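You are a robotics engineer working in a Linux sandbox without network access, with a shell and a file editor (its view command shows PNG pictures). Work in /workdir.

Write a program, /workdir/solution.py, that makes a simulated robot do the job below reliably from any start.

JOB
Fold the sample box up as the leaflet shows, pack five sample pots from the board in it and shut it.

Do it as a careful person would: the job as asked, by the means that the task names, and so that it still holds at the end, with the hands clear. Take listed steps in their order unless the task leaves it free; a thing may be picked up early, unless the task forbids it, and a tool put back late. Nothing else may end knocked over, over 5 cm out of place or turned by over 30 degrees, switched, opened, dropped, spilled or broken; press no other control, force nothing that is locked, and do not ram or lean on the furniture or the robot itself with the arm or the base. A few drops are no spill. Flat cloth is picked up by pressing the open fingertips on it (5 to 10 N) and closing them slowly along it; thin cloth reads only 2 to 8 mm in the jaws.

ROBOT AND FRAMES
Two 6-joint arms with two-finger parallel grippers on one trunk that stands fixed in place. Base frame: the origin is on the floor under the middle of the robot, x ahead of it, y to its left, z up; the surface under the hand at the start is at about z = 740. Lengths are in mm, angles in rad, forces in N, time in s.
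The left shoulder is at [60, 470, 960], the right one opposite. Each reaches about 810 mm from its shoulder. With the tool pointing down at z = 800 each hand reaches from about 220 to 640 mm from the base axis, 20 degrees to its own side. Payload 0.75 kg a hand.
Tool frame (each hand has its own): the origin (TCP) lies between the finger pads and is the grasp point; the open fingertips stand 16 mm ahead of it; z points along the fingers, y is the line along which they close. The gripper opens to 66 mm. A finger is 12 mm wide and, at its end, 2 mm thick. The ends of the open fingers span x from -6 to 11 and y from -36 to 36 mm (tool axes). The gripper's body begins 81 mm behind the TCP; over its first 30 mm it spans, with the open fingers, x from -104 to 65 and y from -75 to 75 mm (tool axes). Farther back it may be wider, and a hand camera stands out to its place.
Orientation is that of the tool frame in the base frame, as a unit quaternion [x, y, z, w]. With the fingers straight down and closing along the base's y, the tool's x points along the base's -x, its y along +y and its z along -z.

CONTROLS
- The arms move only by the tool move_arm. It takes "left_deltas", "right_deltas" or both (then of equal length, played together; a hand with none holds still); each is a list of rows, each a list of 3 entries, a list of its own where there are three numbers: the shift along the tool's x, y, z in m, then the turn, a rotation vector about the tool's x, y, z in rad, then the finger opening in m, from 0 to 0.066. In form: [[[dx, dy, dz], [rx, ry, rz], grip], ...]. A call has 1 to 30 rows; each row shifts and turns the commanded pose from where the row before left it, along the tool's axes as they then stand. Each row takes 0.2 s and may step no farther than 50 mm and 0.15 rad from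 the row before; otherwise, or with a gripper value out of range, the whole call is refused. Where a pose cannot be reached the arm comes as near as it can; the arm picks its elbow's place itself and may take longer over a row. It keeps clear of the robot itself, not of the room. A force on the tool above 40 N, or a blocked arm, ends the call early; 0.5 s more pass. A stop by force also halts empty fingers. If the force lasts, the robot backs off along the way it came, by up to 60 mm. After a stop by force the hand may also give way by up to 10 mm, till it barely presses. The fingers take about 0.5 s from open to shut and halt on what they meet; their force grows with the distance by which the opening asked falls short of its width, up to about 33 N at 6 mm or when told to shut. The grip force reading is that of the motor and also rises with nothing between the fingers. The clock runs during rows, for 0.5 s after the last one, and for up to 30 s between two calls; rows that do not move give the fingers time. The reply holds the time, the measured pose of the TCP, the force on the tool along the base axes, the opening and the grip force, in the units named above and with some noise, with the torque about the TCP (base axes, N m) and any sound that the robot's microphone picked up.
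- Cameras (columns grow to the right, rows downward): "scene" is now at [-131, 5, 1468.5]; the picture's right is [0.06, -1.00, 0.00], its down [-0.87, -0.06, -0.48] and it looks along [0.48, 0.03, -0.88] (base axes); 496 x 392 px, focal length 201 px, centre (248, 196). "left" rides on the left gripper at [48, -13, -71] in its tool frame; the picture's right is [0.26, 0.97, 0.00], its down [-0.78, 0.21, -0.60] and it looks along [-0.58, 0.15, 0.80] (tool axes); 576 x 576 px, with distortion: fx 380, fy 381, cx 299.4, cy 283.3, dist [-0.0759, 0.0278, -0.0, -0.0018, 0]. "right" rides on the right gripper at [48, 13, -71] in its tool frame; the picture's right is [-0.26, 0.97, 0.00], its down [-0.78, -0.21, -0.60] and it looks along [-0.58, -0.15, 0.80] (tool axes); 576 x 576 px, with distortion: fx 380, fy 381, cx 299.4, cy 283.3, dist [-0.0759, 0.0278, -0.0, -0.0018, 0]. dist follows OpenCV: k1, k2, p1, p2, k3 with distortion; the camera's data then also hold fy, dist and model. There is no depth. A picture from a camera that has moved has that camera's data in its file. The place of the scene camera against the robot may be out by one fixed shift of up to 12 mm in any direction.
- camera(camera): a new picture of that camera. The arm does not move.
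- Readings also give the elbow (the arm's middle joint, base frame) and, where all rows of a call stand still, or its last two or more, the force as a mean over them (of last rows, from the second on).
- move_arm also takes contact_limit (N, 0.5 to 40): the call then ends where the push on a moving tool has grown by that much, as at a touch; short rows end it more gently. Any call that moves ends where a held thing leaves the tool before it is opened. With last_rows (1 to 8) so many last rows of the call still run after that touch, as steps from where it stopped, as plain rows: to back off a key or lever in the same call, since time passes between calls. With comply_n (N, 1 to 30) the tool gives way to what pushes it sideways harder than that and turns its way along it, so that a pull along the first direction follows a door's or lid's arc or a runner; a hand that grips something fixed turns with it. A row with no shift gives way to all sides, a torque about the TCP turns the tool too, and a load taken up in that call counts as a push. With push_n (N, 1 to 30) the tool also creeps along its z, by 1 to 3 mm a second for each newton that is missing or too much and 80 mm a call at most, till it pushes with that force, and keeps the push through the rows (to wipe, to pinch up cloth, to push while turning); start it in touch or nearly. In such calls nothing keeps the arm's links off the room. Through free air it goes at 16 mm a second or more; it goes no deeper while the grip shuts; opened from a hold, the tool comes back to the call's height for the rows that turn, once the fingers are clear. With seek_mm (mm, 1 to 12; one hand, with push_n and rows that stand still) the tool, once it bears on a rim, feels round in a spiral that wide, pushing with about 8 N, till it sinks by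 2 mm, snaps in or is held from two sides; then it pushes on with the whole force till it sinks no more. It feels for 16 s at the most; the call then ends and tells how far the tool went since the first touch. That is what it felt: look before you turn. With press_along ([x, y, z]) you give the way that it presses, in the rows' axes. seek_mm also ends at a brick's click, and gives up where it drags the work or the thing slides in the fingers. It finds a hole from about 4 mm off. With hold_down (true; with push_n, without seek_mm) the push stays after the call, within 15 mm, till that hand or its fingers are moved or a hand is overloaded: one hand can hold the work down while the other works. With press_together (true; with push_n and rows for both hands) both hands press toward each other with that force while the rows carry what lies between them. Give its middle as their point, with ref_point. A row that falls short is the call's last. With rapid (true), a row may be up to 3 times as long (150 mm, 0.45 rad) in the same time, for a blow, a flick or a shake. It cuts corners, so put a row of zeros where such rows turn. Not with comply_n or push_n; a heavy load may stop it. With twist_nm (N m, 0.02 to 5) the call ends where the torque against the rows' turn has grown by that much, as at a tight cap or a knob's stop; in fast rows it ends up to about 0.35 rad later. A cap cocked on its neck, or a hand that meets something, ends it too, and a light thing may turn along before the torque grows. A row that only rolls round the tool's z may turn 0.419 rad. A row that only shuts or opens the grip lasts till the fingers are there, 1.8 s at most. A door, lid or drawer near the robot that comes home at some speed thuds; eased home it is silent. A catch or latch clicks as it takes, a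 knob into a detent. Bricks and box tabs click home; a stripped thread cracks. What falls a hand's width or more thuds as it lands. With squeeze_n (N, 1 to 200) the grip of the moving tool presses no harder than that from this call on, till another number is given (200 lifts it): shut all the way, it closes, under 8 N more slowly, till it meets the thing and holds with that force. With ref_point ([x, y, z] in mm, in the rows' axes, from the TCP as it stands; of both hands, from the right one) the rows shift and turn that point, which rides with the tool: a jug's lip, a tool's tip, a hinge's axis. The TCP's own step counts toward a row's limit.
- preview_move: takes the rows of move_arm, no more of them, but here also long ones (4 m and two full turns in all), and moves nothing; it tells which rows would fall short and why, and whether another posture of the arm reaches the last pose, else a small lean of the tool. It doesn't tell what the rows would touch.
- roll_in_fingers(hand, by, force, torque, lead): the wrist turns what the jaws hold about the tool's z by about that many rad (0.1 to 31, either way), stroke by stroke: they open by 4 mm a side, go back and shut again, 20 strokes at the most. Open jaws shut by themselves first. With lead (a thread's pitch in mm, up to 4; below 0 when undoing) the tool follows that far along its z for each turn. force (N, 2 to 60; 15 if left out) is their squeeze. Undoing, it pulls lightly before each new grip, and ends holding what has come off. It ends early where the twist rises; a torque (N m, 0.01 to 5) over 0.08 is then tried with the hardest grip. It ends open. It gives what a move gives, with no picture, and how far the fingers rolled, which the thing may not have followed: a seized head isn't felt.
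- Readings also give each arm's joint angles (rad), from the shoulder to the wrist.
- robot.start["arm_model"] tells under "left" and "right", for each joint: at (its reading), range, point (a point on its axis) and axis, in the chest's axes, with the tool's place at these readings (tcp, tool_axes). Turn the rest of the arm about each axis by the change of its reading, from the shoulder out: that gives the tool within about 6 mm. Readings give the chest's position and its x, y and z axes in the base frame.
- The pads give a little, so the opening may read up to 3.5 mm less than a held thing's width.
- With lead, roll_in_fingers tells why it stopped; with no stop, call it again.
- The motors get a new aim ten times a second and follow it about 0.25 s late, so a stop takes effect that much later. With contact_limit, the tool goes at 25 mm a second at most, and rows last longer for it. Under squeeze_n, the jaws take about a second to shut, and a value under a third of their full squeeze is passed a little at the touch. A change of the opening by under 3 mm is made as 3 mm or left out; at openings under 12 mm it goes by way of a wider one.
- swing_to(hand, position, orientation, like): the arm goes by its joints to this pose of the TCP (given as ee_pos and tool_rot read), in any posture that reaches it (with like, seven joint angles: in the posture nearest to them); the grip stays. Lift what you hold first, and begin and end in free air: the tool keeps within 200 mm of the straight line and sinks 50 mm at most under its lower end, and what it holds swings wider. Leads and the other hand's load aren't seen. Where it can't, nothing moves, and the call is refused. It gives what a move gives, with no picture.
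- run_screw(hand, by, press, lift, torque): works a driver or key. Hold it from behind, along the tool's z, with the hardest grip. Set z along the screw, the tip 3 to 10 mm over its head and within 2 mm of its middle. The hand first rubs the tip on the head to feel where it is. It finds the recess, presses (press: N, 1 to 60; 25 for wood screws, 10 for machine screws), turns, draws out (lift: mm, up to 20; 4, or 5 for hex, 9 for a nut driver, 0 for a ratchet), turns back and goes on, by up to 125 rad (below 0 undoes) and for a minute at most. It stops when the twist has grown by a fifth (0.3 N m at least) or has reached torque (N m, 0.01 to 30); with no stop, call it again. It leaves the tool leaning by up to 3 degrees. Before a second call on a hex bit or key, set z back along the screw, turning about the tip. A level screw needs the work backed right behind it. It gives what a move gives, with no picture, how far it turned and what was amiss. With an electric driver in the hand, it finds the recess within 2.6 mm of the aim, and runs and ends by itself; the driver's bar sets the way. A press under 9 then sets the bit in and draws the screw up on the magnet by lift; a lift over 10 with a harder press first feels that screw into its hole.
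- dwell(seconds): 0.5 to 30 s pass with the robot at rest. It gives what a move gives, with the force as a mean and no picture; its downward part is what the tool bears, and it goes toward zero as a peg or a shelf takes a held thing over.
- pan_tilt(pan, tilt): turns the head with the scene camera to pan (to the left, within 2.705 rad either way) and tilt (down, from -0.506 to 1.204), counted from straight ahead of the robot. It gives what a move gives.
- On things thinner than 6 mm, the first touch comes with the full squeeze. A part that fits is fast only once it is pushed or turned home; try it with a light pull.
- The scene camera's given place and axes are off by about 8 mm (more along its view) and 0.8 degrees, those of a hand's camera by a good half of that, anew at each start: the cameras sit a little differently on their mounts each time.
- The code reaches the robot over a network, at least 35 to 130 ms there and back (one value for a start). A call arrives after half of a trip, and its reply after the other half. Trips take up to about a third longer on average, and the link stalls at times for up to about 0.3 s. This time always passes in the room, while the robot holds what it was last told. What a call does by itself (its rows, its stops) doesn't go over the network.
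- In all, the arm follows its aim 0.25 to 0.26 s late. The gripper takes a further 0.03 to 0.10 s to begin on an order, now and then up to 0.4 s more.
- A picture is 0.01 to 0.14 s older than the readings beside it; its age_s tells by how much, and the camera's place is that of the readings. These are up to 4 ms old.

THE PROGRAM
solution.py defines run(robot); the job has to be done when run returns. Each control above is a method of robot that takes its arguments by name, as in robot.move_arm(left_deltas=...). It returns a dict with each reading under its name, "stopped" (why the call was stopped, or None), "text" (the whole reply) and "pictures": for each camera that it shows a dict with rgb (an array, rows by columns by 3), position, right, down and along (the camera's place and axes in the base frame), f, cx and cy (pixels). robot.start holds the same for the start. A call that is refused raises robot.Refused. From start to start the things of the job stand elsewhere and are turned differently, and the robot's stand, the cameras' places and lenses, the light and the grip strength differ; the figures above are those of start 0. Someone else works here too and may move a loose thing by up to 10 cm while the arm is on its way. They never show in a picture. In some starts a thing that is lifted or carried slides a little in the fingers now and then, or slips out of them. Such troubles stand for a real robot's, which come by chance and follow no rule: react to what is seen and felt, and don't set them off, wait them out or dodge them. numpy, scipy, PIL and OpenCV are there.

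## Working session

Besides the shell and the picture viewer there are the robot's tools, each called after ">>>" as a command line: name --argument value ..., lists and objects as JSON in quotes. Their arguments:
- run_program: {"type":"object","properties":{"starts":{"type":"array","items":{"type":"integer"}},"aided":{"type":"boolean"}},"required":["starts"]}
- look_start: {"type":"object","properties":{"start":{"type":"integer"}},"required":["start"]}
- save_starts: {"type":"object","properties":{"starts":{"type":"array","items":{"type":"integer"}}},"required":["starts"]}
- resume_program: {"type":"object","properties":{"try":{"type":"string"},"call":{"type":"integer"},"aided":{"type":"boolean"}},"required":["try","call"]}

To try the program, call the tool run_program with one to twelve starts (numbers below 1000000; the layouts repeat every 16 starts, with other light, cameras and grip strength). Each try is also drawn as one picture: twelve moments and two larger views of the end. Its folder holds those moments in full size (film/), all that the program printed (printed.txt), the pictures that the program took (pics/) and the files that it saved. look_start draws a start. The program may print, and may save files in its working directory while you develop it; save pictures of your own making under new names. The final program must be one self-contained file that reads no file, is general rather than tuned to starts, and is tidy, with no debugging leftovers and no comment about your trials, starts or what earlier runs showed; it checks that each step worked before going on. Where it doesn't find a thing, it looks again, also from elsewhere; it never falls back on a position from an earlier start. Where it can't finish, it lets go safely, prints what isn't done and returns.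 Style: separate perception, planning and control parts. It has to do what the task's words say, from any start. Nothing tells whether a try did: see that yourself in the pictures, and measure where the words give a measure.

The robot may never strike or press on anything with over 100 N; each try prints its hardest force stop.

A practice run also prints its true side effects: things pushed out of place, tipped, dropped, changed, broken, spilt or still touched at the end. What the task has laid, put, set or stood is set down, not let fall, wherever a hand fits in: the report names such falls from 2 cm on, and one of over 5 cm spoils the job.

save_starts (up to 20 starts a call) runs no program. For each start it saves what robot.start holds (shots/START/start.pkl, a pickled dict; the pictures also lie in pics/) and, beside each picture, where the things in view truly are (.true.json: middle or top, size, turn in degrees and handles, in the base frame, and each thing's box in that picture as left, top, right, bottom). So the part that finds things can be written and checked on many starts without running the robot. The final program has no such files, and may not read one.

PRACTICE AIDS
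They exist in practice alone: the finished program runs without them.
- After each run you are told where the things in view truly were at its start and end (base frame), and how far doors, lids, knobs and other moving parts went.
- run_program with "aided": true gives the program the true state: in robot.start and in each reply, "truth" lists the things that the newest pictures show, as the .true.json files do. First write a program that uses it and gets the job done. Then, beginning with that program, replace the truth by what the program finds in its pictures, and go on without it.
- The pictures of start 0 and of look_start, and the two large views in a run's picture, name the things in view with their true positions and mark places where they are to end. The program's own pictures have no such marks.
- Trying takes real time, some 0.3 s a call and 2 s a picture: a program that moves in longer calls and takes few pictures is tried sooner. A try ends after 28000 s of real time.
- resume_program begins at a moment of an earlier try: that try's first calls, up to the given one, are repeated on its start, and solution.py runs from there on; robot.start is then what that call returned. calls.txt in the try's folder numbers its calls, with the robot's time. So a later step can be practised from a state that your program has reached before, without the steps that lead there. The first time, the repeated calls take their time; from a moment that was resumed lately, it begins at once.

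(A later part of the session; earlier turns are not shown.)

```bash
cd /workdir && cat src/d_control.py && sed -n 1,300p src/e_job.py
```

```text
# ======================================================================================================================
# Control
# ======================================================================================================================

SAG = np.array([0.0, 2.1, 2.0, 6.0, 3.0, 0.0]) / 1000
FRICTION = np.array([0.3, 5.6, 4.5, 2.3, 3.3, 2.5]) / 1000
FRICTION_PER_LOAD = np.array([0.0, 1.0, 1.0, 5.0, 3.0, 0.0]) / 1000
ROW_SHIFT, ROW_TURN, ROW_JOINT, ROWS_PER_CALL, MOST_PAUSES, MOST_ERROR = 42.0, 0.14, 0.17, 30, 8, 9.0


@dataclass
class Servo:
    """What is known of one arm: the joint angles ordered and aimed at, and the way that each joint last went."""
    ordered: np.ndarray
    aim: np.ndarray
    grip: float
    drift: np.ndarray = field(default_factory=lambda: np.zeros(6))


class Rig:
    """Moves the soft arms to true poses, allowing for their calibration, sag, friction and load."""

    def __init__(self, robot):
        self.robot, self.reading, self.clicks = robot, robot.start, 0
        self.calibration = first_calibrations(robot.start)
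        self.servo = {hand: Servo(self.read_joints(hand), self.read_joints(hand), self.gap(hand)) for hand in HANDS}

    def forget_calibration(self):
        self.calibration = first_calibrations(self.robot.start)

    def read_joints(self, hand):
        return read_joints(self.reading, hand)

    def joints(self, hand):
        return self.read_joints(hand) + self.calibration[hand].joints

    def gap(self, hand):
        return read_gap(self.reading, hand)

    def balls(self, hand):
        return Arm(hand, self.joints(hand)).balls(self.gap(hand))[None]

    def force(self, hand):
        return np.array(self.reading[hand + '_ft_force'], float)

    def pose(self, hand, side=0):
        """Where the hand truly is, as a stroke of one pose."""
        arm, gap = Arm(hand, self.joints(hand)), self.gap(hand)
        tip = arm.tcp + self.calibration[hand].shift + arm.rot @ fingertip(arm.rot, side, gap)
        return Stroke.of_tip(tip, arm.rot, gap, side, self.servo[hand].grip)

    def locate(self, hand, stroke):
        """Where the point of the hand truly is that the stroke's last pose has as its tip."""
        now = self.pose(hand)
        return now.tcp[0] + now.rot[0] @ stroke.rot[-1].T @ (stroke.tip[-1] - stroke.tcp[-1])

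    def within_reach(self, hand, stroke):
        return joint_room(solve_arm(hand, stroke.tcp - self.calibration[hand].shift, stroke.rot)) > -15

    def follow(self, hand, stroke, **options):
        """Plays a stroke; tells whether it ran to its end."""
        calibration = self.calibration[hand]
        if not self.within_reach(hand, stroke).all():
            raise Trouble(f'a pose is beyond the reach of the {hand} arm')
        joints = solve_arm(hand, stroke.tcp - calibration.shift, stroke.rot)
        load = Arm(hand, joints).torques(stroke.tip - calibration.shift, stroke.force)
        return self.follow_joints(hand, joints, stroke.grip, load, **options)

    def follow_joints(self, hand, joints, grips, load=0.0, carrying=False, **options):
        """Unless a thing is being carried, it is no reason to stop that the fingers lose touch."""
        servo, other = self.servo[hand], self.servo[OTHER[hand]]
        orders, grips = self.orders_for(hand, joints, load), np.broadcast_to(grips, len(joints))
        done, pauses = 0, 0
        while done < len(orders):
            rows, served, kept = [], [], other.ordered
            for number in range(done, len(orders)):
                more = self.rows_between(hand, servo.ordered, orders[number], grips[number])
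                if len(rows) + len(more) > ROWS_PER_CALL and rows:
                    break
                rows, served = rows + more, served + [number] * len(more)
                servo.ordered, servo.grip = orders[number], float(grips[number])
            done = served[-1] + 1
            if not self.call('move_arm', **{hand + '_deltas': rows}, **options):
                row, pauses = re.search(r'row (\d+).*left the tool', self.reading['stopped']), pauses + 1
                if carrying or not row or pauses > MOST_PAUSES:
                    return False
                self.restore(OTHER[hand], kept)
                done = min(served[int(row[1]) - 1] + 1, len(orders) - 1)
        return True

    def orders_for(self, hand, joints, load):
        servo, aims = self.servo[hand], joints - self.calibration[hand].joints
        weights = Arm(hand, joints).weight_torques()
        orders = aims + load / JOINT_STIFFNESS - SAG * weights
        for aim, order, weight in zip(aims, orders, weights):
            servo.drift, servo.aim = np.clip(servo.drift + (aim - servo.aim) / 0.004, -1, 1), aim
            order += servo.drift * (FRICTION + FRICTION_PER_LOAD * np.abs(weight))
        return np.clip(orders, JOINT_RANGE[:, 0] + 0.002, JOINT_RANGE[:, 1] - 0.002)

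    def restore(self, hand, order):
        """Gives a hand back the order that a stop has taken from it."""
        servo = self.servo[hand]
        rows, servo.ordered = self.rows_between(hand, servo.ordered, order, servo.grip), order
        self.call('move_arm', **{hand + '_deltas': rows})

    @staticmethod
    def rows_between(hand, start, end, grip):
        for count in itertools.count(max(1, int(np.ceil(np.abs(end - start).max() / ROW_JOINT)))):
            arm = Arm(hand, np.linspace(start, end, count + 1))
            back = np.swapaxes(arm.rot[:-1], 1, 2)
            shifts, turns = rotate(back, np.diff(arm.tcp, axis=0)), to_rotvec(back @ arm.rot[1:])
            if np.linalg.norm(shifts, axis=1).max() <= ROW_SHIFT and np.linalg.norm(turns, axis=1).max() <= ROW_TURN:
                return [[list(shift / 1000), list(by), float(grip) / 1000] for shift, by in zip(shifts, turns)]

    def call(self, control, **arguments):
        try:
            self.reading = getattr(self.robot, control)(**arguments)
        except self.robot.Refused as refusal:
            for hand in HANDS:
                self.lose_step(hand)
            raise Trouble(f'{control} was refused: {refusal}') from None
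        self.clicks += str(self.reading.get('heard')).count('click')
        if self.reading['stopped']:
            for hand in HANDS:
                self.lose_step(hand)
        return not self.reading['stopped']

    def lose_step(self, hand):
        """After a stop the robot holds the arm where it is, without pushing; its aim is no longer known exactly."""
        self.servo[hand].ordered = self.read_joints(hand) - SAG * Arm(hand, self.joints(hand)).weight_torques()

    def regain_step(self, hand):
        """In free air, sets the robot's aim to the one on record, which rows can only change by steps."""
        arm = Arm(hand, self.servo[hand].ordered)
        with contextlib.suppress(Trouble):
            self.call('swing_to', hand=hand, position=arm.tcp.tolist(), orientation=Rotation.from_matrix(arm.rot).as_quat().tolist(),
                      like=list(self.reading[hand + '_joint angles']))

    def move(self, hand, stroke, **options):
        if not self.follow(hand, stroke, **options):
            raise Trouble(f'the {hand} hand was stopped: {self.reading["stopped"]}')

    def wait(self, seconds):
        self.call('dwell', seconds=seconds)

    def touch(self, hand, stroke):
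        """Follows a stroke that ends on a level surface, and sets the hand's height by it; tells the error found."""
        calibration = self.calibration[hand]
        self.move(hand, stroke)
        error = self.locate(hand, stroke)[2] - stroke.tip[-1, 2]
        if abs(error) > MOST_ERROR:
            raise Trouble(f'the {hand} hand has not come down where it should')
        calibration.shift, self.servo[hand].aim = calibration.shift - Z * error, self.read_joints(hand)
        return error

    def press(self, hand, pose, newtons):
        """Feels for the level surface that the pose names, from just above it, and presses a fingertip on it."""
        calibration, shift = self.calibration[hand], self.calibration[hand].shift
        try:
            error = self.touch(hand, pose[[0] * 3].shifted(vectors(0, 0, [6, 3, 1])) + pose.pushing(-3 * Z))
            error += self.touch(hand, pose[[0, 0]].pushing(-newtons * Z))
            if abs(error) > MOST_ERROR or self.force(hand)[2] < newtons / 4:
                raise Trouble(f'the {hand} hand does not press where it should')
        except Trouble:
            calibration.shift = shift
            raise

    def picture(self, camera):
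        self.wait(0.5)
        reply = self.robot.camera(camera=camera)
        return View(camera, reply['pictures'][camera], self.reading, self.calibration)


# ======================================================================================================================
# The job: looking after the world
# ======================================================================================================================

WELL_SEEN, SEEN, FEW_EDGES, MOVED = 0.6, 0.45, 60, 15.0


class Astray(Trouble):
    """A thing is not where it was; nothing has been touched."""


class NoPot(Astray):
    """There is no pot where one was seen."""


class Bench:
    """Keeps the picture of the world up to date, and moves the hands about in it."""

    def __init__(self, robot):
        self.rig, self.world, self.false_alarm = Rig(robot), None, False

    def travel(self, hand, joints, grip, laden=False):
        rig = self.rig
        route = plan_travel(hand, rig.joints(hand), joints, max(grip, rig.gap(hand)), self.world, rig.balls(OTHER[hand]), laden)
        if not rig.follow_joints(hand, route, grip, carrying=laden):
            raise Trouble(f'the {hand} arm was stopped on its way: {rig.reading["stopped"]}')

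    def park(self, hand):
        if np.abs(self.rig.joints(hand) - park_joints(hand))[:3].max() > 0.1:
            self.travel(hand, park_joints(hand), self.rig.servo[hand].grip)

    def reach(self, hand, stroke, laden=False):
        """Travels to where a stroke begins."""
        joints = solve_arm(hand, stroke.tcp[0] - self.rig.calibration[hand].shift, stroke.rot[0])
        self.travel(hand, joints, stroke.grip[0], laden)
        self.rig.regain_step(hand)

    def withdraw(self, hand):
        """Wherever a hand is at work, it opens a little and draws back along its fingers."""
        rig = self.rig
        now, gap = rig.pose(hand), rig.gap(hand)
        if now.tip[0, 2] < TABLE_Z + 180 and now.rot[0, 2, 2] < 0:
            gaps = np.minimum(gap + np.array([3, 6, 10, 14, 18]), FULL_GAP)
            opened = replace(now[[0] * 5], gap=gaps, grip=gaps).shifted(vectors(0, 0, [0, 1, 2, 3, 4]))
            away = opened + opened.onward(80 * unit(Z - now.rot[0, :, 2]), 12)
            rig.follow(hand, away[:max(1, np.argmin(np.r_[rig.within_reach(hand, away), False]))])
        rig.regain_step(hand)

    def view(self, hand, points, distance, taken=()):
        rig = self.rig
        joints = plan_view(hand, rig.calibration[hand].seat, points, distance, self.world, rig.balls(OTHER[hand]),
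                           rig.joints(hand), taken)
        if joints is None:
            raise Trouble(f'the {hand} camera cannot be brought over the place')
        self.travel(hand, joints, FULL_GAP)
        return rig.picture(hand)

    def survey(self):
        """Finds all things, and calibrates arms and cameras on the flat blank, which must lie still meanwhile."""
        rig = self.rig
        for hand in HANDS:
            rig.regain_step(hand)
            rig.follow_joints(hand, park_joints(hand)[None], FULL_GAP)
        for pan in (None, None, 0.25, -0.2, 0.0):
            if pan is not None:
                rig.call('pan_tilt', pan=pan, tilt=1.05)
            rig.forget_calibration()
            scene = rig.picture('scene')
            blank = find_blank(scene)
            self.world = blank and find_world(scene, blank.box)
            if self.world and self.calibrate_on(blank, scene):
                scene = rig.picture('scene')
                box, share = fit_box(scene, blank.box, ())
                self.note('survey', share, apart(box, blank.box))
                self.world = find_world(scene, blank.box)
                if self.world and share > SEEN and apart(box, blank.box) < 5:
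                    return
        raise Trouble('the blank and the board are not to be found')

    def calibrate_on(self, blank, scene):
        views = [scene]
        for hand in HANDS:
            taken = []
            for distance in (330, 260, 260, 300):
                view = self.view(hand, blank.box.rim(50), distance, taken)
                if not taken:
                    find_mount(view)
                taken.append(view)
                if match_view(view, blank, self.world.fixtures()) > WELL_SEEN:
                    views.append(view)
                    calibrate(views, blank)
            self.park(hand)
            self.note('views', len(views))
            if sum(view.camera == hand for view in views) < 3:
                return False
        return True

    def sight(self, view, reach=0, sweep=0, in_doubt=(), held=()):
        screens = [*self.world.screens(), *held]
        if reach:
            return find_box(view, self.world.box, screens, reach, sweep, in_doubt)
        return fit_box(view, self.world.box, screens)

    def look(self, in_doubt=()):
        """Finds the box anew, and the angles of the panels in doubt; gives the last view and the box as seen in it."""
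        hand = min(HANDS, key=lambda hand: np.linalg.norm(SHOULDER[hand] - self.world.box.frame.origin))
        taken, sights = [], []
        self.park(OTHER[hand])
        while len(sights) < (3 if in_doubt else 1):
            missed = len(taken) - len(sights)
            if missed > 3:
                raise Trouble('the box is not to be seen as it should be')
            if missed % 2 and not sights:
                self.park(hand)
                box, share = self.sight(self.rig.picture('scene'), 130 * (missed + 1) / 2, 60 * missed, in_doubt)
                self.world = self.world.at(box.place) if share > SEEN else self.world
            taken.append(self.view(hand, self.world.box.rim(50), 350, taken))
            box, share = self.sight(taken[-1], 54, 24, in_doubt)
            if share > WELL_SEEN - 0.04 * missed:
                sights.append((taken[-1], box))
                self.world = self.world.at(box.place)
        self.world = self.world.bent(find_angles(sights, self.world.screens(), in_doubt))
        return sights[-1]

    def pots_in_box(self, view):
        frame = self.world.box.frame
        return [frame.into(foot)[:2] for foot in find_pots(view, frame.origin[:2], (100, 100), CARD) if self.world.in_box(foot)]

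    def loose_pots(self, view, middle, reach):
        """The pots outside the box that the view shows near a place, but for those that the box itself would hide."""
        feet = [self.world.foot(x, y) for x, y, _ in find_pots(view, middle, reach, CARD * 2, 0.5) if self.world.may_stand(x, y)]
        return [foot for foot in feet
                if not any(solid.hides(view.frame().origin, foot + POT_HEIGHT * Z) for solid in self.world.box.solids().values())]

    def watch_board(self):
        """Finds the loose pots and their board anew, if the scene shows that they have moved."""
        for hand in HANDS:
            self.park(hand)
        scene, known = self.rig.picture('scene'), self.world.pots
        pots = self.loose_pots(scene, *SEARCHED)[:len(known)]
        if known and len(pots) == len(known) and cdist(pots, known).min(1).max() > MOVED / 2:
            self.world.board = refind_board(scene, self.world.board)
            self.world.pots = [self.world.foot(x, y) for x, y, _ in pots]
            self.note('BOARD', self.world.board, cdist(pots, known).min(1))

    def take_stock(self, false_pots=()):
        """Finds the pots anew: in the box, then in the scene, then with the hands' cameras from all over the table."""
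        def add(view, middle, reach):
            for foot in self.loose_pots(view, middle, reach):
                if (len(self.world.pots) + len(self.world.packed) < POT_COUNT
                        and all(np.linalg.norm(foot - other) > POT_RADIUS for other in [*self.world.pots, *false_pots])):
                    self.world.pots.append(foot)

        packed = self.pots_in_box(self.look()[0])
        self.world = replace(self.world, pots=[], packed=packed)
        for hand in HANDS:
            self.park(hand)
        scene = self.rig.picture('scene')
        self.world.board = refind_board(scene, self.world.board)
        add(scene, *SEARCHED)
        for x, y in [self.world.board[:2], self.world.box.place[:2], *grid((330, 560), (-200, 50, 300, 520))]:
            if len(self.world.pots) + len(self.world.packed) >= POT_COUNT:
                break
            hand = 'left' if y > 0 else 'right'
            self.park(OTHER[hand])
            add(self.view(hand, vectors(*(grid((-90, 90), (-90, 90)) + (x, y)).T, TABLE_Z), 350), (x, y), (190, 190))
        self.note('stock', len(self.world.pots), len(self.world.packed))


# ======================================================================================================================
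# The job: the steps
# ======================================================================================================================

SETTING_TIME, LID_BLOCKED, HARD_PUSH, HELD_UP = 6.0, 7.5, 18.0, 8.0
ONE_CARD, DOUBLE_WALL, JAMMED, POT_HELD = (1.0, 6.0), (6.5, 17.0), 22.0, (32.0, 46.0)


class Hands(Bench):
    """Does single steps as they were planned, and feels whether they work."""

    def placed(self, plan):
        frame = self.world.box.frame @ plan.way.frame
        return {name: stroke.placed(frame) for name, stroke in plan.way.strokes.items()}

    def confirm(self, hand, held=()):
        """From where the hand is, and past what it holds, sees that the box is still there, and just where."""
        view = self.rig.picture(hand)
        if len(Sighting(view, BoxShape(self.world.box), [*self.world.screens(), *held]).visible()) < FEW_EDGES:
            return
        box, share = self.sight(view, held=held)
        if share < WELL_SEEN:
            box, share = max((box, share), self.sight(view, 40, 16, held=held), key=lambda found: found[1])
        excused, self.false_alarm = self.false_alarm, False
        if share >= SEEN and apart(box, self.world.box) < 2 * MOVED:
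            self.world = self.world.at(box.place)
        elif not excused:
            raise Astray('the box is not where it was')

    def begin(self, plan, first='descend'):
        """Brings the hands to their work, and gives the strokes for where the box is then seen to be."""
        rig, other = self.rig, OTHER[plan.hand]
        self.park(other)
        self.reach(plan.hand, self.placed(plan)[first])
        if plan.hold:
            self.reach(other, plan.hold.shifted(70 * Z))
        self.confirm(plan.hand)
        if plan.hold:
            rig.move(other, plan.hold.shifted(70 * Z).onward(-58 * Z, 20))
            rig.press(other, plan.hold, 20)
        return self.placed(plan)

    def let_go(self, plan):
        if plan.hold:
            self.rig.move(OTHER[plan.hand], plan.hold + plan.hold.onward(70 * Z, 15))
            self.park(OTHER[plan.hand])

    def expect(self, hand, least, most, complaint):
        self.note(complaint[:14], self.rig.gap(hand))
        if not least <= self.rig.gap(hand) <= most:
            raise Trouble(complaint)

    def level(self, plan, strokes):
        """Seats one fingertip after the other; gives the strokes, turned by as much as the hand was out of level."""
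        rig, hand = self.rig, plan.hand
        axis = (self.world.box.frame @ plan.way.frame).rot[:, 1]
        rig.move(hand, strokes['descend'])
        for _ in range(3):
            rig.press(hand, strokes['outer seat'], SEAT_PUSH)
            bias = -rig.touch(hand, strokes['inner seat']) / SEAT_LEVER
            self.note('seat', np.degrees(bias))
            strokes = {name: stroke.turned(from_rotvec(bias * axis)) for name, stroke in strokes.items()}
            if abs(np.degrees(bias)) < SEAT_ROCK / 2:
                return strokes
        raise Trouble('the fingers do not come to stand level')

    def pump(self, plan, pinch, rock, ease):
        """Rocks from where the fingers have come to stand; tells whether they still had the edge at the end."""
        rig, hand, crease = self.rig, plan.hand, self.world.box.frame @ plan.way.frame
        rig.move(hand, pinch, squeeze_n=8)
        gap, inward = rig.gap(hand), crease.rot[:, 0]
        wider = np.clip(gap - pinch.gap[-1], -8, 8)
        slid = inward * ((rig.locate(hand, pinch.widened(wider)) - pinch.tip[-1]) @ inward)
        rig.move(hand, rock.widened(wider).shifted(slid).pushing(rock.force + firming(hand, crease)), squeeze_n=10)
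        rig.wait(1.5)
        held = rig.gap(hand) > gap - 4.8
        self.note('rock', wider, rig.gap(hand) - gap, crease.into(SHOULDER[hand])[0].round(), rig.force(hand)[2])
        rig.move(hand, ease.widened(wider).shifted(slid))
        return held

    def prise(self, plan, strokes, angle):
        """Lifts a flap off the table, from the angle that it has. A lift in which the edge seems to slip is done again."""
        lifts = sum(name.startswith('pinch') for name in strokes)
        for number in range(np.searchsorted([*FLAP_LIFTS[1:], FLAP_LIFTS[-1] + 14], angle + 3), lifts):
            for _ in range(1 if number else 3):
                if self.pump(plan, *(strokes[f'{name} {number}'] for name in ('pinch', 'rock', 'ease'))):
                    break

    def fold_flap(self, plan, step):
        rig, hand = self.rig, plan.hand
        strokes = self.level(plan, self.begin(plan))
        self.prise(plan, strokes, self.world.box.angles[step.panels[0]])
        rig.move(hand, strokes['fork'])
        rig.move(hand, strokes['shut'], squeeze_n=25)
        self.expect(hand, *ONE_CARD, 'the flap is not between the fingers')
        rig.move(hand, strokes['fold'])
        rig.wait(SETTING_TIME)
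        self.expect(hand, *ONE_CARD, 'the flap has left the fingers')
        rig.move(hand, strokes['return'])
        if 'crease' in strokes:
            rig.move(hand, strokes['part'])
            rig.press(hand, strokes['anchor'], 18)
            rig.move(hand, strokes['crease'], squeeze_n=25)
            rig.wait(SETTING_TIME)
            self.note('peak')
        rig.move(hand, strokes['leave'])

    def fold_ear(self, plan, step):
        rig, hand = self.rig, plan.hand
        strokes = self.begin(plan)
        first = int(np.searchsorted([end - 25 for _, _, end, _ in EAR_SWEEPS[:-1]], self.world.box.angles[step.panels[0]]))
        for sweep in range(first, len(EAR_SWEEPS)):
            if sweep == first:
                rig.move(hand, strokes[f'anchor {sweep}'][[0] * 3].shifted(vectors(0, 0, [75, 45, 15])))
            rig.press(hand, strokes[f'anchor {sweep}'], 16)
            rig.move(hand, strokes[f'sweep {sweep}'], squeeze_n=20)
            rig.wait(SETTING_TIME / (len(EAR_SWEEPS) - sweep))
            self.expect(hand, ONE_CARD[0], JAMMED, 'the ear has not come along')
            back, excess = strokes[f'return {sweep}'], np.clip(rig.force(hand)[2] - HARD_PUSH, 0, 10)
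            self.note('excess', rig.force(hand)[2])
            rig.move(hand, back.pushing(back.force + excess * Z))

    def fold_wall(self, plan, step):
        rig, hand = self.rig, plan.hand
        strokes = self.begin(plan)
        rig.move(hand, strokes['descend'] + strokes['hold'], squeeze_n=25)
        self.expect(hand, *ONE_CARD, 'the wall is not between the fingers')
        rig.move(hand, strokes['leave'])
```

```bash
cd /workdir && sed -n 300,620p src/e_job.py; cat dev/h.py; cat dev/full.py dev/l2.py
```

```text
    def fold_front(self, plan, step):
        """Goes on from where the three panels of the front wall stand."""
        rig, hand = self.rig, plan.hand
        wall, top, inner = (self.world.box.angles[name] for name in FRONT[:3])
        flat = wall < 25 and top == 0
        strokes = self.begin(plan, 'descend' if flat else 'enter')
        if flat:
            strokes = self.level(plan, strokes)
            self.prise(plan, strokes, inner)
            rig.move(hand, strokes['stand'])
            rig.wait(SETTING_TIME / 2)
            self.note('stood')
        rig.move(hand, strokes['sink' if flat else 'enter'])
        if top == 0:
            rig.move(hand, strokes['clamp'], squeeze_n=200)
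            self.expect(hand, *ONE_CARD, 'the inner wall is not between the fingers')
            rig.move(hand, strokes['twist'])
            rig.wait(SETTING_TIME)
            self.expect(hand, ONE_CARD[0], DOUBLE_WALL[0], 'the inner wall has left the fingers')
            self.world = self.world.bent({'wall top': rest_angle(90)})
            rig.move(hand, strokes['part'])
        self.roll_over(hand, strokes)
        self.let_go(plan)

    def roll_over(self, hand, strokes):
        """Takes the inner wall down over the ears, and works it lower till its tabs click."""
        rig, clicks = self.rig, self.rig.clicks
        rig.move(hand, strokes['rear'] + strokes['roll'], squeeze_n=200)
        self.note('rolled')
        rig.move(hand, strokes['squeeze'])
        self.expect(hand, *DOUBLE_WALL, 'the inner wall has not come down')
        self.world = self.world.bent({'wall top': 80.0})
        for shears in range(1, 7):
            rig.move(hand, strokes['shear'])
            self.note('sheared', rig.gap(hand))
            rig.move(hand, strokes['regrip'])
            if shears > 2 and rig.clicks > clicks:
                break
        rig.move(hand, strokes['leave'])
        if rig.clicks == clicks:
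            raise Trouble('the tabs have not clicked')

    def fold_back(self, plan, step):
        rig, hand = self.rig, plan.hand
        strokes = self.begin(plan)
        rig.move(hand, strokes['descend'] + strokes['hold'], squeeze_n=12)
        self.expect(hand, *ONE_CARD, 'the wing is not between the fingers')
        rig.move(hand, strokes['rise'])
        rig.wait(SETTING_TIME)
        self.expect(hand, *ONE_CARD, 'the wing has left the fingers')
        rig.move(hand, strokes['sink'] + strokes['leave'])
        self.let_go(plan)

    def fold_lid(self, plan, step):
        rig, back, front = self.rig, plan.hand, plan.partner.hand
        tucking = self.begin(plan.partner)
        self.reach(back, self.placed(plan)['descend'])
        self.confirm(back)
        sweeping = self.placed(plan)
        rig.move(front, tucking['descend'])
        rig.move(back, sweeping['descend'] + sweeping['sweep'])
        self.note('swept')
        rig.move(front, tucking['around'] + tucking['take'])
        self.tuck(front, tucking)
        rig.wait(SETTING_TIME)
        rig.move(front, tucking['leave'])
        rig.move(back, sweeping['leave'])
        rig.wait(SETTING_TIME)

    def tuck(self, hand, strokes):
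        """Pushes the flap in and the lid down. A flap that is felt to land on the wall is pushed farther in."""
        rig, inward = self.rig, self.world.box.frame.rot[:, 1]
        for farther in (0, 5, 8):
            rig.move(hand, (strokes['push'] + strokes['tuck']).shifted(farther * inward))
            self.note('tuck', rig.force(hand) @ self.world.box.frame.rot)
            if rig.force(hand)[2] < LID_BLOCKED:
                rig.move(hand, strokes['slip'] + strokes['press'])
                self.note('press', rig.force(hand) @ self.world.box.frame.rot)
                if rig.force(hand)[2] < 1.5 * LID_BLOCKED:
                    return
            rig.move(hand, strokes['slip'][-1] + strokes['take'][[-1] * 4])
        raise Trouble('the flap does not go in behind the front wall')

    def slide(self, plan, places):
        """Takes hold of the box and moves it through these places."""
        rig, hand = self.rig, plan.hand
        strokes = self.begin(plan)
        home = self.world.box.frame.inverse()
        rig.move(hand, strokes['descend'])
        if plan.way.touching:
            rig.move(hand, strokes['hold'], squeeze_n=25)
            self.expect(hand, *ONE_CARD, 'the wall is not between the fingers')
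            held = strokes['hold'][-1].shifted(2 * Z)
        else:
            rig.press(hand, strokes['hold'], 12)
            held = strokes['hold']
        path = [held.placed(on_table(place) @ home) for place in places[1:]]
        path = sum(path[1:], path[0])
        if not plan.way.touching:
            path = path.pushing(6 * unit(np.diff(path.tip, axis=0, prepend=held.tip)) - 12 * Z)
        self.world = self.world.at(places[len(places) // 2])
        rig.move(hand, path)
        self.world = self.world.at(places[-1])
        rig.move(hand, self.placed(plan)['leave'])

    def spot_pot(self, hand, foot):
        """Where the pot truly stands that is expected at this foot, or None."""
        seen = find_pots(self.rig.picture(hand), foot[:2], (24, 24), foot[2] - TABLE_Z)
        return seen[0] if seen else None

    def lower(self, hand, pose, height, **options):
        """Comes straight down to a pose from this height, the last of the way slowly; tells whether the hand got there."""
        way = pose.shifted(height * Z).onward((10 - height) * Z, 18) + pose.shifted(10 * Z).onward(-10 * Z, 3.5)
        arrived = self.rig.follow(hand, way, **options)
        self.note('lowered', self.rig.locate(hand, pose) - pose.tip[-1], self.rig.force(hand)[2])
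        return arrived and self.rig.locate(hand, pose)[2] < pose.tip[-1, 2] + HELD_UP

    def pick(self, plan):
        """Looks for the pot from above and again from close by, and takes it; gives the place where it stood."""
        rig, hand = self.rig, plan.hand
        self.park(OTHER[hand])
        self.reach(hand, plan.pick.shifted(plan.start + HOVER * Z))
        foot = self.spot_pot(hand, plan.start)
        if foot is None:
            raise NoPot('a pot is not where it was')
        self.note('pot', foot - plan.start)
        pick = plan.pick.shifted(foot)
        rig.move(hand, pick.shifted(HOVER * Z).onward((NEAR - HOVER) * Z, 20))
        again = self.spot_pot(hand, foot)
        self.note('again', *([] if again is None else [again - foot]))
        if again is None or np.linalg.norm(again - foot) > MOVED / 2:
            raise Astray('a pot has moved')
        if not self.lower(hand, pick, NEAR):
            raise Trouble('the fingers have come down on something')
        self.world = self.world.without(plan.start)
        rig.move(hand, pick.shut()[[0] * 5], squeeze_n=15)
        self.expect(hand, *POT_HELD, 'the pot is not between the fingers')
        return foot

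    def release(self, hand, pose):
        self.rig.move(hand, pose[[0] * 3] + pose.onward(HOVER * Z, 20))

    def put_back(self, hand, home):
        self.rig.wait(1)
        if self.rig.gap(hand) > POT_HELD[0]:
            self.reach(hand, home.shut().shifted(HOVER * Z), laden=True)
            self.lower(hand, home.shut().shifted(-2 * Z), HOVER, carrying=True)
            self.release(hand, home)

    def carry(self, plan):
        """A pot that cannot be taken to its goal is put back."""
        rig, hand, box, held = self.rig, plan.hand, self.world.box, plan.place.shut()
        home, goal = plan.pick.shifted(self.pick(plan)), plan.goal
        try:
            rig.move(hand, home.shut().onward(HOVER * Z, 16), carrying=True)
            self.reach(hand, held.shifted(goal + HOVER * Z), laden=True)
            if self.world.in_box(goal):
                self.confirm(hand, [pot_solid(goal + HOVER * Z, 4)])
                goal = self.world.box.frame.out(box.frame.into(goal))
            self.expect(hand, *POT_HELD, 'the pot has slipped')
            if not self.lower(hand, held.shifted(goal - 2 * Z), HOVER, carrying=True):
                rig.move(hand, held.shifted(goal + HOVER * Z))
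                raise Trouble('the pot has come down on something')
        except Trouble:
            self.put_back(hand, home)
            raise
        self.release(hand, plan.place.shifted(goal))
        foot = self.spot_pot(hand, goal)
        if foot is None:
            raise Trouble('the pot does not stand where it was put')
        self.note('stands', foot - goal)
        if self.world.in_box(foot):
            self.world.packed.append(self.world.box.frame.into(foot)[:2])
        else:
            self.world.pots.append(foot)


# ======================================================================================================================
# The job: order, checks and second tries
# ======================================================================================================================

MOST_TROUBLES = 25


class Job(Hands):
    def __init__(self, robot):
        super().__init__(robot)
        self.done, self.spent, self.snags, self.troubles = set(), [], [], 0

    def work(self):
        self.survey()
        self.fold(FOLDING, PACKING + CLOSING)
        self.pack()
        self.fold(CLOSING)

    def left_undone(self):
        return [step.name for step in sum(FOLDING + PACKING + CLOSING, []) if step.name not in self.done]

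    def agenda(self, groups):
        return [group for group in ([step for step in group if step.name not in self.done] for group in groups) if group]

    def fold(self, groups, later=()):
        """Works through groups of steps; those of one group may come in any order."""
        while self.agenda(groups):
            plan = step = None
            try:
                plan, step = self.next_step(self.agenda([*groups, *later]))
                self.mark_before(plan, step)
                getattr(self, 'fold_' + step.kind)(plan, step)
                self.check(step)
            except Trouble as trouble:
                touched = plan is not None and not isinstance(trouble, Astray)
                if touched:
                    self.spent.append(plan.way)
                self.recover(trouble, step.doubts() if touched else ())
                if not touched or step.kind == 'lid' or not step.holds(self.world.box):
                    continue
            self.done.add(step.name)
            self.mark(step.name)

    def check(self, step):
        """Sees that the panels have stayed where the step has taken them. A lid that is shut hides the pots."""
        before, self.world = self.world.box, self.world.bent(step.result)
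        view, seen = self.look()
        if step.kind == 'back':
            angles = find_angles([(view, seen)], self.world.screens(), step.doubts())
            seen, self.world = seen.bent(angles), self.world.bent(angles)
        if step.kind == 'lid':
            seen = seen.bent({'lid': 0.0} if len(self.pots_in_box(view)) > 1 else find_angles([(view, seen)], (), {'lid': 112}))
        self.note('seen', *[seen.angles[name] for name in step.panels])
        if not step.holds(seen) or apart(seen, before) > 2 * MOVED:
            raise Trouble(f'the {step.name} may not have stayed')

    def pack(self):
        """Packs the pots, where the lid is to be shut if the box can be taken there, and counts them."""
        false_pots, placed = [], False
        while 'pots' not in self.done:
            plan = None
            try:
                self.take_stock(false_pots)
                if len(self.world.packed) >= POT_COUNT:
                    self.done.add('pots')
                elif not placed:
                    placed = True
                    self.move_box(PACKING + CLOSING)
                self.mark('before pots')
                while len(self.world.packed) < POT_COUNT:
                    plan = plan_packing(self.world)
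                    if plan is None:
                        false_pots, placed = [], False
                        raise Trouble('no pot is in sight and in reach')
                    self.carry(plan)
            except Trouble as trouble:
                if isinstance(trouble, NoPot):
                    false_pots = false_pots[-1:] + [plan.start]
                self.recover(trouble)
        self.mark('pots')

    def recover(self, trouble, in_doubt=()):
        """Takes the hands away and finds the box anew; gives up when there has been too much trouble."""
        while True:
            self.note('TROUBLE', str(trouble))
            self.troubles += 1
            if self.troubles > MOST_TROUBLES:
                raise trouble
            try:
                for hand in HANDS:
                    self.withdraw(hand)
                before = self.world.box
                self.look(in_doubt)
                self.false_alarm = isinstance(trouble, Astray) and apart(before, self.world.box) < MOVED / 2
                self.note('found', *[self.world.box.angles[name] for name in in_doubt])
                return
            except Trouble as more:
                trouble = more

    def fresh_plan(self, ways):
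        """A way that has failed is taken again only if no other will do."""
        return choose([way for way in ways if way not in self.spent] or ways, self.world, AMPLE - 5) or choose(ways, self.world)

    def next_step(self, agenda):
        """A plan for one of the steps that are due, after moving the box if that makes room for it."""
        for least in (GOOD_ROOM, -np.inf):
            plans = [(self.fresh_plan(step.ways(self.world.box)), step) for step in agenda[0]]
            plans = [(plan, step) for plan, step in plans if plan and plan.merit >= least]
            if plans:
                return max(plans, key=lambda entry: entry[0].merit)
            self.move_box(agenda)
        raise Trouble(f'the {agenda[0][0].name} cannot be reached')

    def move_box(self, agenda):
        self.watch_board()
        path = plan_station(self.world, agenda, self.snags)
        self.note('station', *([] if path is None else [path[-1]]))
        while path is not None and len(path) > 1:
            plan, part = plan_slide(self.world, path)
            if not plan:
                return
            self.slide(plan, part)
            self.look()
            if apart(self.world.box, self.world.box.at(part[-1])) > 3 * MOVED:
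                self.snags.append(part[np.argmin(place_gaps(part, self.world.box.place)):][:4][-1])
                raise Trouble('the box has not followed the hand')
            path = path[len(part) - 1:]

    def stand_clear(self):
        for move, hand in itertools.product((self.withdraw, self.park), HANDS) if self.world else ():
            with contextlib.suppress(Trouble):
                move(hand)


def run(robot):
    job = Job(robot)
    try:
        job.work()
    except Trouble as trouble:
        print(f'Giving up: {trouble}. Not done: {", ".join(job.left_undone())}.')
    finally:
        job.stand_clear()


# ---- development harness ----
import pickle,glob,io,time,os,traceback
np.set_printoptions(precision=1,suppress=True,linewidth=220)
G=globals()
import builtins,sys
OUT=[]
def print(*a,**k):
    OUT.append(' '.join(map(str,a)))
    if LOUD: builtins.print(*a,**k)
LOUD=False
def fail():
    t=traceback.format_exc(limit=-3);OUT.append(t);builtins.print(' | '.join(l.strip() for l in t.split('\n') if l.strip().startswith(('File','<','T','V','I','K','A','N')))[-400:])
class Pk(pickle.Pickler):
    def persistent_id(s,o):
        if isinstance(o,type) and G.get(o.__name__) is o and o.__module__==Trouble.__module__: return o.__name__
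        if isinstance(o,Spy): return 'ROBOT'
class Up(pickle.Unpickler):
    robot=None
    def persistent_load(s,n): return s.robot if n=='ROBOT' else G[n]
def dumps(o): f=io.BytesIO();Pk(f).dump(o);return f.getvalue()
def loads(b,robot=None): u=Up(io.BytesIO(b));u.robot=robot;return u.load()
def ab(k): return ''.join(w[0] for w in k.split()).upper() if k!='lid' else 'LID'
class Spy:
    def __init__(s,robot):
        s.r,s.Refused,s.start,s.truth,s.n=robot,robot.Refused,robot.start,{},0;s.log=[];s.take(robot.start)
    def take(s,r):
        pots=[t for t in r.get('truth') or [] if t['name']=='sample pot' and 'centre' in t]
        if pots: s.truth['pots']=pots
        for t in r.get('truth') or []: s.truth[t['name'].replace('sample box ','')]=t
        s.time=r.get('time',getattr(s,'time',0));s.last=r
    def __getattr__(s,k):
        f=getattr(s.r,k)
        def g(**kw):
            r=f(**kw);s.n+=1;s.take(r)
            s.log.append(f"{s.n} {k} "+' '.join(f"{h[0]} {np.round(r[h+'_ee_pos'],1)} F{np.round(r[h+'_ft_force'])} g{r[h+'_finger_gap']}" for h in HANDS if h+'_deltas' in kw)+f" {len(kw.get('left_deltas',kw.get('right_deltas',[])))}")
            if r.get('stopped') and 'left the tool' not in r['stopped']: print('\n'.join('      '+l for l in s.log[-3:]))
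            if r.get('stopped'): print('   STOP',s.n,k,r['stopped'][:90])
            snd=[l for l in r.get('text','').split('\n') if re.search('click|sound|hear|thud|crack|microph',l)]
            if snd: print('   SOUND',s.n,snd,[k for k in r if re.search('sound|hear|mic',k)])
            if 'short' in r.get('text',''): print('   SHORT',s.n,[l for l in r['text'].split('\n') if 'short' in l][0][:160])
            return r
        return g
    def box(s):
        t=s.truth['sample box'];return Box(*t['centre'][:2],t['yaw'],{n:s.truth.get(n,{}).get('now',0.) for n in list(PANELS)[1:]})
LAST={}
def show(b):
    ch={k:a for k,a in b.angles.items() if abs(a-LAST.get(k,0))>1.5};LAST.update(ch)
    return f"{b.x:.0f},{b.y:.0f},{b.yaw:.0f} "+' '.join(f'{ab(k)}:{a:.0f}' for k,a in ch.items())
class Dev(Job):
    snags=[];cheat=False;quiet=False;film=();false_alarm=False
    def __init__(s,robot,prev=None):
        s.spy=Spy(robot);s.marks={};s.looks=[];s.stage=None;s.extra={}
        if not robot.start.get('time',1)>0: Job.__init__(s,s.spy)
        else:
            for f in sorted(glob.glob('/workdir/runs/*/marks.pkl'))[::-1]:
                s.marks=pickle.load(open(f,'rb'))
                if any(abs(v[0]-robot.start['time'])<.35 for v in s.marks.values()): print(f);break
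            else: raise Trouble('no mark')
            s.stage=min(list(s.marks)[::-1],key=lambda k:abs(s.marks[k][0]-robot.start['time']));t,s.spy.n,b=s.marks[s.stage]
            print('resume',s.stage,t,robot.start['time']);st,T=loads(b,s.spy);s.__dict__.update(st);s.spy.truth={**T,**s.spy.truth}
            s.marks={k:v for k,v in s.marks.items() if v[0]<=t}
    def state(s): return {k:v for k,v in s.__dict__.items() if k not in('spy','marks','looks','stage')}
    def mark(s,name):
        while name in s.marks: name+="'"
        r=s.rig.reading;s.rig.reading={k:v for k,v in r.items() if k!='pictures'}
        s.marks[name]=(s.spy.time,s.spy.n,dumps((s.state(),s.spy.truth)));s.rig.reading=r
        print(f'== {name} call {s.spy.n} t {s.spy.time:.0f}',show(s.spy.box()) if 'sample box' in s.spy.truth else '')
    def do(s,name,f,*a):
        if name in s.marks: return
        f(*a);s.mark(name)
    def note(s,tag,*v):
        if not s.quiet: print('  ',tag,*[x if isinstance(x,str) else np.round(x,1) for x in v],'|',show(s.spy.box()) if 'sample box' in s.spy.truth else '')
    def tip(s,tag,hand,side=0):
        F=s.spy.box().frame;p=s.rig.pose(hand,side);s.note(f'{tag} {hand[0]}',F.into(p.tip[0]),s.rig.force(hand)@F.rot,s.rig.gap(hand))
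    def trace(s,tag,hand,stroke,parts=1,**kw):
        for rows in np.array_split(np.arange(len(stroke)),parts):
            part=stroke[rows];s.rig.move(hand,part,**kw);F=s.world.box.frame
            s.note(tag,F.into(part.tip[-1]).round(),'err',(s.rig.locate(hand,part)-part.tip[-1])@F.rot,'F',(s.rig.force(hand)@F.rot).round(),s.rig.gap(hand))
            if s.film: s.spy.camera(camera=hand);print('      ',' '.join(f'{ab(k)} {s.spy.box().frame.into(s.spy.truth[k]["centre"]).round()}' for k in s.film))
    def sight(s,view,reach=0,sweep=0,in_doubt=(),held=()):
        aided='sample box' in s.spy.truth
        s.looks.append(dumps(dict(n=s.spy.n,world=s.world,reach=reach,in_doubt=in_doubt,truth=s.spy.box() if aided else None,views=[packview(view)])))
        b,share=Job.sight(s,view,reach,sweep,in_doubt,held)
        if aided:
            t=s.spy.box();d=b.place-t.place;d[2]=wrap(d[2])
            print('   fit',s.spy.n,view.camera[0],reach,f'{share:.2f}',d,' '.join(f'{ab(k)}:{a-t.angles[k]:+.0f}' for k,a in b.angles.items() if abs(a-t.angles[k])>6))
        else: print('   fit',s.spy.n,view.camera[0],reach,f'{share:.2f}',b.place)
        return b,share
    def mark_before(s,plan,step):
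        print('  plan',step.name,plan.hand,round(plan.merit),plan.way.cost);s.mark('before '+step.name)
    def carry(s,plan):
        print('  carry',plan.hand,plan.start.round(),plan.goal.round(),round(plan.merit),'lean',np.degrees(np.arccos(-plan.pick.rot[0,2,2])).round())
        Job.carry(s,plan);s.mark('pot')
    def work(s):
        if s.world is None: s.survey();s.mark('survey')
        s.fold(FOLDING,PACKING+CLOSING)
        if 'pots' not in s.done: s.pack()
        s.fold(CLOSING)
    def save(s):
        open('out.txt','w').write('\n'.join(OUT)+'\n');open('log.txt','w').write('\n'.join(s.spy.log));pickle.dump(s.marks,open('marks.pkl','wb'));pickle.dump(s.looks,open('looks.pkl','wb'))
def packview(v):
    d=dict(v.__dict__);d['tones']=cv2.imencode('.jpg',np.clip(np.exp(v.tones)-10,0,255).round().astype(np.uint8),[1,97,cv2.IMWRITE_JPEG_SAMPLING_FACTOR,cv2.IMWRITE_JPEG_SAMPLING_FACTOR_444])[1];d['blind']=np.packbits(v.blind);return d
def unpackview(d):
    v=View.__new__(View);v.__dict__.update(d);v.tones=np.log(cv2.imdecode(d['tones'],1).astype(np.float32)+10);v.blind=np.unpackbits(d['blind'])[:v.tones[...,0].size].reshape(v.tones.shape[:2])>0;return v
MOST_TROUBLES=12
def run(robot):
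    j=Dev(robot);t=time.time()
    try: j.work();j.stand_clear()
    except Exception: fail()
    finally:
        builtins.print(len(j.done),'done',j.troubles,'troubles',j.left_undone()[:1],f'{time.time()-t:.0f}s');j.save()
MOST_TROUBLES=2
def run(robot):
    j=Dev(robot);j.troubles=0
    try: j.fold(CLOSING);j.stand_clear()
    except Exception: fail()
    finally: j.save()
```

```bash
cd /workdir && cat src/b_vision.py | sed -n 290,530p
```

```text
    def measure(self, reach):
        self.edges = self.visible()
        placed, pixels = self.edges.placed(self.shape.frames(self.view)), self.pixels()
        self.normals = unit(self.pixels(placed.along) - pixels)[:, ::-1] * (1, -1)
        self.normals *= np.sign(((self.pixels(placed.outward) - pixels) * self.normals).sum(-1) + 1e-9)[:, None]
        self.found, self.weights = pixels, np.zeros(len(pixels))
        if not len(pixels):
            return
        steps = np.arange(-reach - 1.5, reach + 1.6, 0.5)
        line = (pixels[:, None] + steps[:, None] * self.normals[:, None]).astype(np.float32)
        tones = cv2.remap(self.view.tones, line, None, cv2.INTER_LINEAR, borderMode=cv2.BORDER_REPLICATE)
        strength, steps = edge_strength(tones[:, :-4] - tones[:, 4:], self.edges.tone[:, None]), steps[2:-2]
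        best = np.argmax((strength * np.exp(-0.5 * (steps / reach) ** 2))[:, 1:-1], axis=1) + 1
        before, peak, after = (strength[np.arange(len(best)), best + k] for k in (-1, 0, 1))
        between = np.clip((before - after) / np.minimum(before + after - 2 * peak, -1e-6) / 2, -1, 1)
        self.found = pixels + (steps[best] + between / 2)[:, None] * self.normals
        self.weights = np.clip(2 * peak / CLEAR_EDGE - 0.3, 0, 1)

    def misses(self):
        return ((self.found - self.pixels()) * self.normals).sum(-1)

    def agreement(self):
        """For each visible point of an edge, how far the picture bears it out."""
        self.measure(4)
        return self.weights * (np.abs(self.misses()) < 2.2)


def adjust(sightings, unknowns, reaches):
    """Changes the unknowns, given as (values, expected values, doubts), until the models' edges lie on the pictures'."""
    free = [(values, i, mean, doubt) for values, means, doubts in unknowns
            for i, (mean, doubt) in enumerate(zip(np.broadcast_to(means, len(values)).tolist(), doubts)) if doubt > 0]
    for reach in reaches:
        for sighting in sightings:
            sighting.measure(reach)
        misses, weights = np.concatenate([s.misses() for s in sightings]), np.concatenate([s.weights for s in sightings])
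        slopes = np.zeros((len(misses), len(free)))
        for column, (values, i, _, doubt) in enumerate(free):
            values[i] += doubt / 100
            slopes[:, column] = 100 * (misses - np.concatenate([s.misses() for s in sightings]))
            values[i] -= doubt / 100
        astray, step = np.array([(mean - values[i]) / doubt for values, i, mean, doubt in free]), np.zeros(len(free))
        for _ in range(8):
            trust = slopes.T * weights / (1 + ((misses - slopes @ step) / (reach / 4)) ** 2) / 4
            step = np.linalg.solve(trust @ slopes + np.eye(len(free)), trust @ misses + astray)
        for (values, i, _, doubt), change in zip(free, step):
            values[i] += change * doubt


def grid(*axes):
    return np.stack(np.meshgrid(*axes, indexing='ij'), -1).reshape(-1, len(axes))


def around(middle, reach, step):
    return middle + step * np.arange(-round(reach / step), round(reach / step) + 1)


def rate_places(view, shape, places, slack, count=110):
    """How well the picture shows the thing at each of many places (x, y, yaw), give or take the slack."""
    edges = shape.edges(view).placed(shape.frames(view))
    edges = edges[np.unique(np.linspace(0, len(edges) - 1, count).astype(int))]
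    home, camera = on_table(shape.values[:3]), view.frame()
    pairs = [home.into(edges.points + way * slack * edges.outward) for way in (-1, 1)]
    ratings = []
    for some in np.array_split(places, len(places) // 2000 + 1):
        rots, origins = np.swapaxes(turn(2, some[:, 2]), 1, 2), vectors(some[:, :1], some[:, 1:2], TABLE_Z)
        ratings.append(view.match(*(camera.into(points @ rots + origins) for points in pairs), edges.tone))
    return np.concatenate(ratings)


def search(view, shape, places, step, yaw_step):
    """Puts the thing at the best of these places, which lie a step apart; tells how well it shows there."""
    ratings = rate_places(view, shape, places, step)
    best = places[np.argsort(ratings)[-40:]]
    finer = (best[:, None] + grid(*[around(0, s / 2, s / 4) for s in (step, step, yaw_step)])).reshape(-1, 3)
    ratings = rate_places(view, shape, finer, max(step / 2, 3.0), 300)
    shape.values[:3] = finer[np.argmax(ratings)]
    return ratings.max()


def align(view, shape, reach):
    """Turns a hand's view by up to so many degrees, till the thing shows where it is held to be."""
    edges = Sighting(view, shape).visible().placed(shape.frames(view))
    camera, hand = view.frame(), view.carrier()
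    turns = grid(around(0, reach, 0.8), around(0, reach, 0.8), around(0, reach, 2.0))
    rots = Rotation.from_rotvec(turns, degrees=True).as_matrix()
    slack = 0.014 * np.linalg.norm(edges.points - camera.origin, axis=1, keepdims=True)
    ratings = view.match(*(camera.into(edges.points + way * slack * edges.outward) @ rots for way in (-1, 1)), edges.tone)
    rot = view.mounted.rot @ rots[np.argmax(ratings)] @ view.mounted.rot.T
    pivot = hand.into(camera.origin)
    view.nudge[:] = np.r_[pivot - rot @ pivot, np.degrees(to_rotvec(rot))]
    view.blind = view.find_blind()


def match_view(view, shape, screens):
    """Finds how far a hand is from where it reads, from a thing of known place; tells how well the thing then shows."""
    align(view, shape, 7)
    sighting = Sighting(view, shape, screens)
    adjust([sighting], [(view.nudge, 0, (25, 25, 25, 4, 4, 4))], (12, 8, 5, 3))
    return sighting.agreement().mean()


def find_mount(view):
    """From the sight of its own fingers, finds where a hand's camera sits."""
    fingers, mount = Fingers([]), view.calibrations[view.camera].mount
    sighting = Sighting(view, fingers)
    mount[:] = 0
    sighting.measure(1)
    shifts = grid(around(0, 13, 1), around(0, 12, 1), around(0, 14, 2))
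    pixels = view.project(view.mounted.into(sighting.edges.points) - shifts[:, None])
    tones = cv2.GaussianBlur(view.tones, (0, 0), 1.5)
    change = tones[view.index(pixels - 3 * sighting.normals)] - tones[view.index(pixels + 3 * sighting.normals)]
    mount[:3] = shifts[np.argmax(np.minimum(edge_strength(change, UNKNOWN), 0.4).mean(-1))]
    adjust([sighting], [(mount, 0, MOUNT_DOUBT[view.camera])], (8, 5, 3))
    return sighting.agreement().mean()


def calibrate(views, shape):
    """Finds the errors of the arms and cameras, together with the place of the box, from several views of it."""
    calibrations, sightings = views[0].calibrations, [Sighting(view, shape) for view in views]
    unknowns = [(shape.values, shape.values, (30, 30, 10))]
    for camera in sorted({view.camera for view in views}):
        unknowns.append((calibrations[camera].mount, 0, MOUNT_DOUBT[camera]))
        if camera in HANDS:
            unknowns += [(calibrations[camera].joints, 0, JOINT_DOUBT), (calibrations[camera].shift, 0, (1.5, 1.5, 1.5))]
    for view in views:
        if view.camera in HANDS:
            sightings.append(Sighting(view, Fingers([])))
            unknowns.append((view.nudge, 0, POSE_DOUBT))
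    adjust(sightings, unknowns, (5, 4, 3))
    return [s.agreement().mean() for s in sightings]


def find_blank(view):
    shape = BoxShape(Box(400, 0, 0))
    search(view, shape, grid(np.arange(190, 680, 14.0), np.arange(-480, 560, 14.0), np.arange(-180, 180, 6.0)), 14, 6)
    sighting = Sighting(view, shape)
    adjust([sighting], [(shape.values, shape.values, (30, 30, 10))], (3, 2))
    return shape if sighting.agreement().sum() > 130 else None


def find_pots(view, middle, reach, foot, least=0.45):
    """The pots that stand at this height near a place, the clearest first."""
    eye = view.frame().origin
    step = max(2.0, np.linalg.norm(eye - vectors(*middle, TABLE_Z)) / 250)
    places = grid(around(middle[0], reach[0], step), around(middle[1], reach[1], step), [0.0])
    ratings = rate_places(view, PotShape([*middle, 0, foot]), places, 2 + step / 2)
    pots = []
    while ratings.max() > least and len(pots) < 2 * POT_COUNT:
        pot = PotShape([*places[np.argmax(ratings)], foot])
        adjust([Sighting(view, pot)], [(pot.values, pot.values, (5, 5))], (4, 3))
        ratings[np.linalg.norm(places[:, :2] - pot.values[:2], axis=1) < 1.7 * POT_RADIUS] = -1
        pots.append(vectors(*pot.values[:2], TABLE_Z + foot))
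    return pots


def board_shape(place):
    corners = vectors(*(np.array([(-1, -1), (1, -1), (1, 1), (-1, 1)]) * BOARD_HALF[:2]).T, 2 * BOARD_HALF[2])
    return Shape(place, Edges.of_outline(corners, 5, BOARD_TONE))


def find_board(view, pots):
    middle = np.median(pots, axis=0)
    shape = board_shape([*middle[:2], 0])
    places = grid(around(middle[0], 60, 6), around(middle[1], 60, 6), np.arange(0, 180, 3.0))
    inside = np.abs(rotate(turn(2, -places[:, 2:]), np.array(pots) - vectors(places[:, :1], places[:, 1:2], 0)))
    carried = (inside[..., :2] < np.array(BOARD_HALF[:2]) - POT_RADIUS / 2).all(-1).sum(-1)
    search(view, shape, places[carried == carried.max()], 6, 3)
    adjust([Sighting(view, shape, map(pot_solid, pots))], [(shape.values, shape.values, (4, 4, 2))], (2,))
    return shape.values


def refind_board(view, place):
    """The board stays where it was unless it shows clearly better somewhere near."""
    shape = board_shape(place)
    before = search(view, shape, np.array([place]), 6, 3)
    after = search(view, shape, grid(around(place[0], 114, 6), around(place[1], 114, 6), around(place[2], 30, 3)), 6, 3)
    return shape.values if after > before + 0.1 else place


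def find_leaflet(view):
    """The place of the leaflet, which faces the robot, or None."""
    shape = Shape([600, 400, -90], Edges.of_outline(LEAFLET_SHEET, 8, WHITE_TONE))
    places = grid(np.arange(300, 950, 16.0), np.arange(-800, 800, 16.0), np.arange(-150, -29, 5.0))
    if search(view, shape, places, 16, 5) < 0.4:
        return None
    adjust([Sighting(view, shape)], [(shape.values, shape.values, (10, 10, 4))], (3, 2))
    return shape.values


def find_world(view, box):
    """The things around the blank, or None if the pots on their board do not show."""
    pots = find_pots(view, *SEARCHED, 2 * BOARD_HALF[2], 0.5)[:POT_COUNT]
    return World(box, find_board(view, pots), find_leaflet(view), pots) if len(pots) > 2 else None


def fit_box(view, box, screens, reaches=(12, 8, 5, 3), in_doubt=()):
    """Fits a box that is nearly right to a view, and tells how well the view bears it out, from 0 to 1."""
    shape = BoxShape(box, in_doubt)
    sighting = Sighting(view, shape, screens)
    doubts = [6, 6, 2] + [4 * (angle > 10) for angle in box.angles.values()]
    adjust([sighting], [(shape.values, shape.values.copy(), doubts), (view.nudge, 0, POSE_DOUBT)], reaches)
    agreement = sighting.agreement()
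    weights = 1 + sighting.edges.tone.any(-1)
    return shape.box, (weights * agreement).sum() / (weights.sum() + 20)


def find_box(view, box, screens, reach, sweep, in_doubt=()):
    """Looks for the box, in the shape that it is held to have, within so many mm and degrees of its last place."""
    shape = BoxShape(box, in_doubt)
    step = np.linalg.norm(view.frame().origin - box.frame.origin) / 60
    yaw_step = step / 2.5
    search(view, shape, grid(around(box.x, reach, step), around(box.y, reach, step), around(box.yaw, sweep, yaw_step)), step, yaw_step)
    return fit_box(view, shape.box, screens, (6, 4, 3), in_doubt)


def find_angles(sights, screens, in_doubt):
    """The angles of the panels in doubt, each given with the most that it can be, from views and the box as found in them.

    Each panel hangs on the one before it, and the first two are looked for together. An edge of a picture that the
    rest of the box accounts for tells nothing about them."""
    def accounted_for(view, box):
        sighting = Sighting(view, BoxShape(box, in_doubt), screens)
        clear = sighting.agreement() > 0.5
        return cKDTree(sighting.pixels()[clear])

    def support(angles):
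        total = 0.0
        for (view, box), known in zip(sights, knowns):
            sighting = Sighting(view, BoxShape(box.bent(angles), names[len(angles):]), screens)
            agreement = sighting.agreement()
            total += (agreement[moving[sighting.edges.part] & (known.query(sighting.pixels())[0] > 4)] - 0.6).sum()
        return total

    names, found, knowns = list(in_doubt), {}, [accounted_for(*sight) for sight in sights]
    moving = np.array([bool(set(names) & set(lineage(name))) for name in PANELS])
    for group in filter(None, (names[:2], names[2:])):
        tried = grid(*(np.arange(0, in_doubt[name], min(2.0 + len(group), 300 / PANELS[name].length)) for name in group))
        found = max(({**found, **dict(zip(group, angles))} for angles in tried), key=support)
    return found
```

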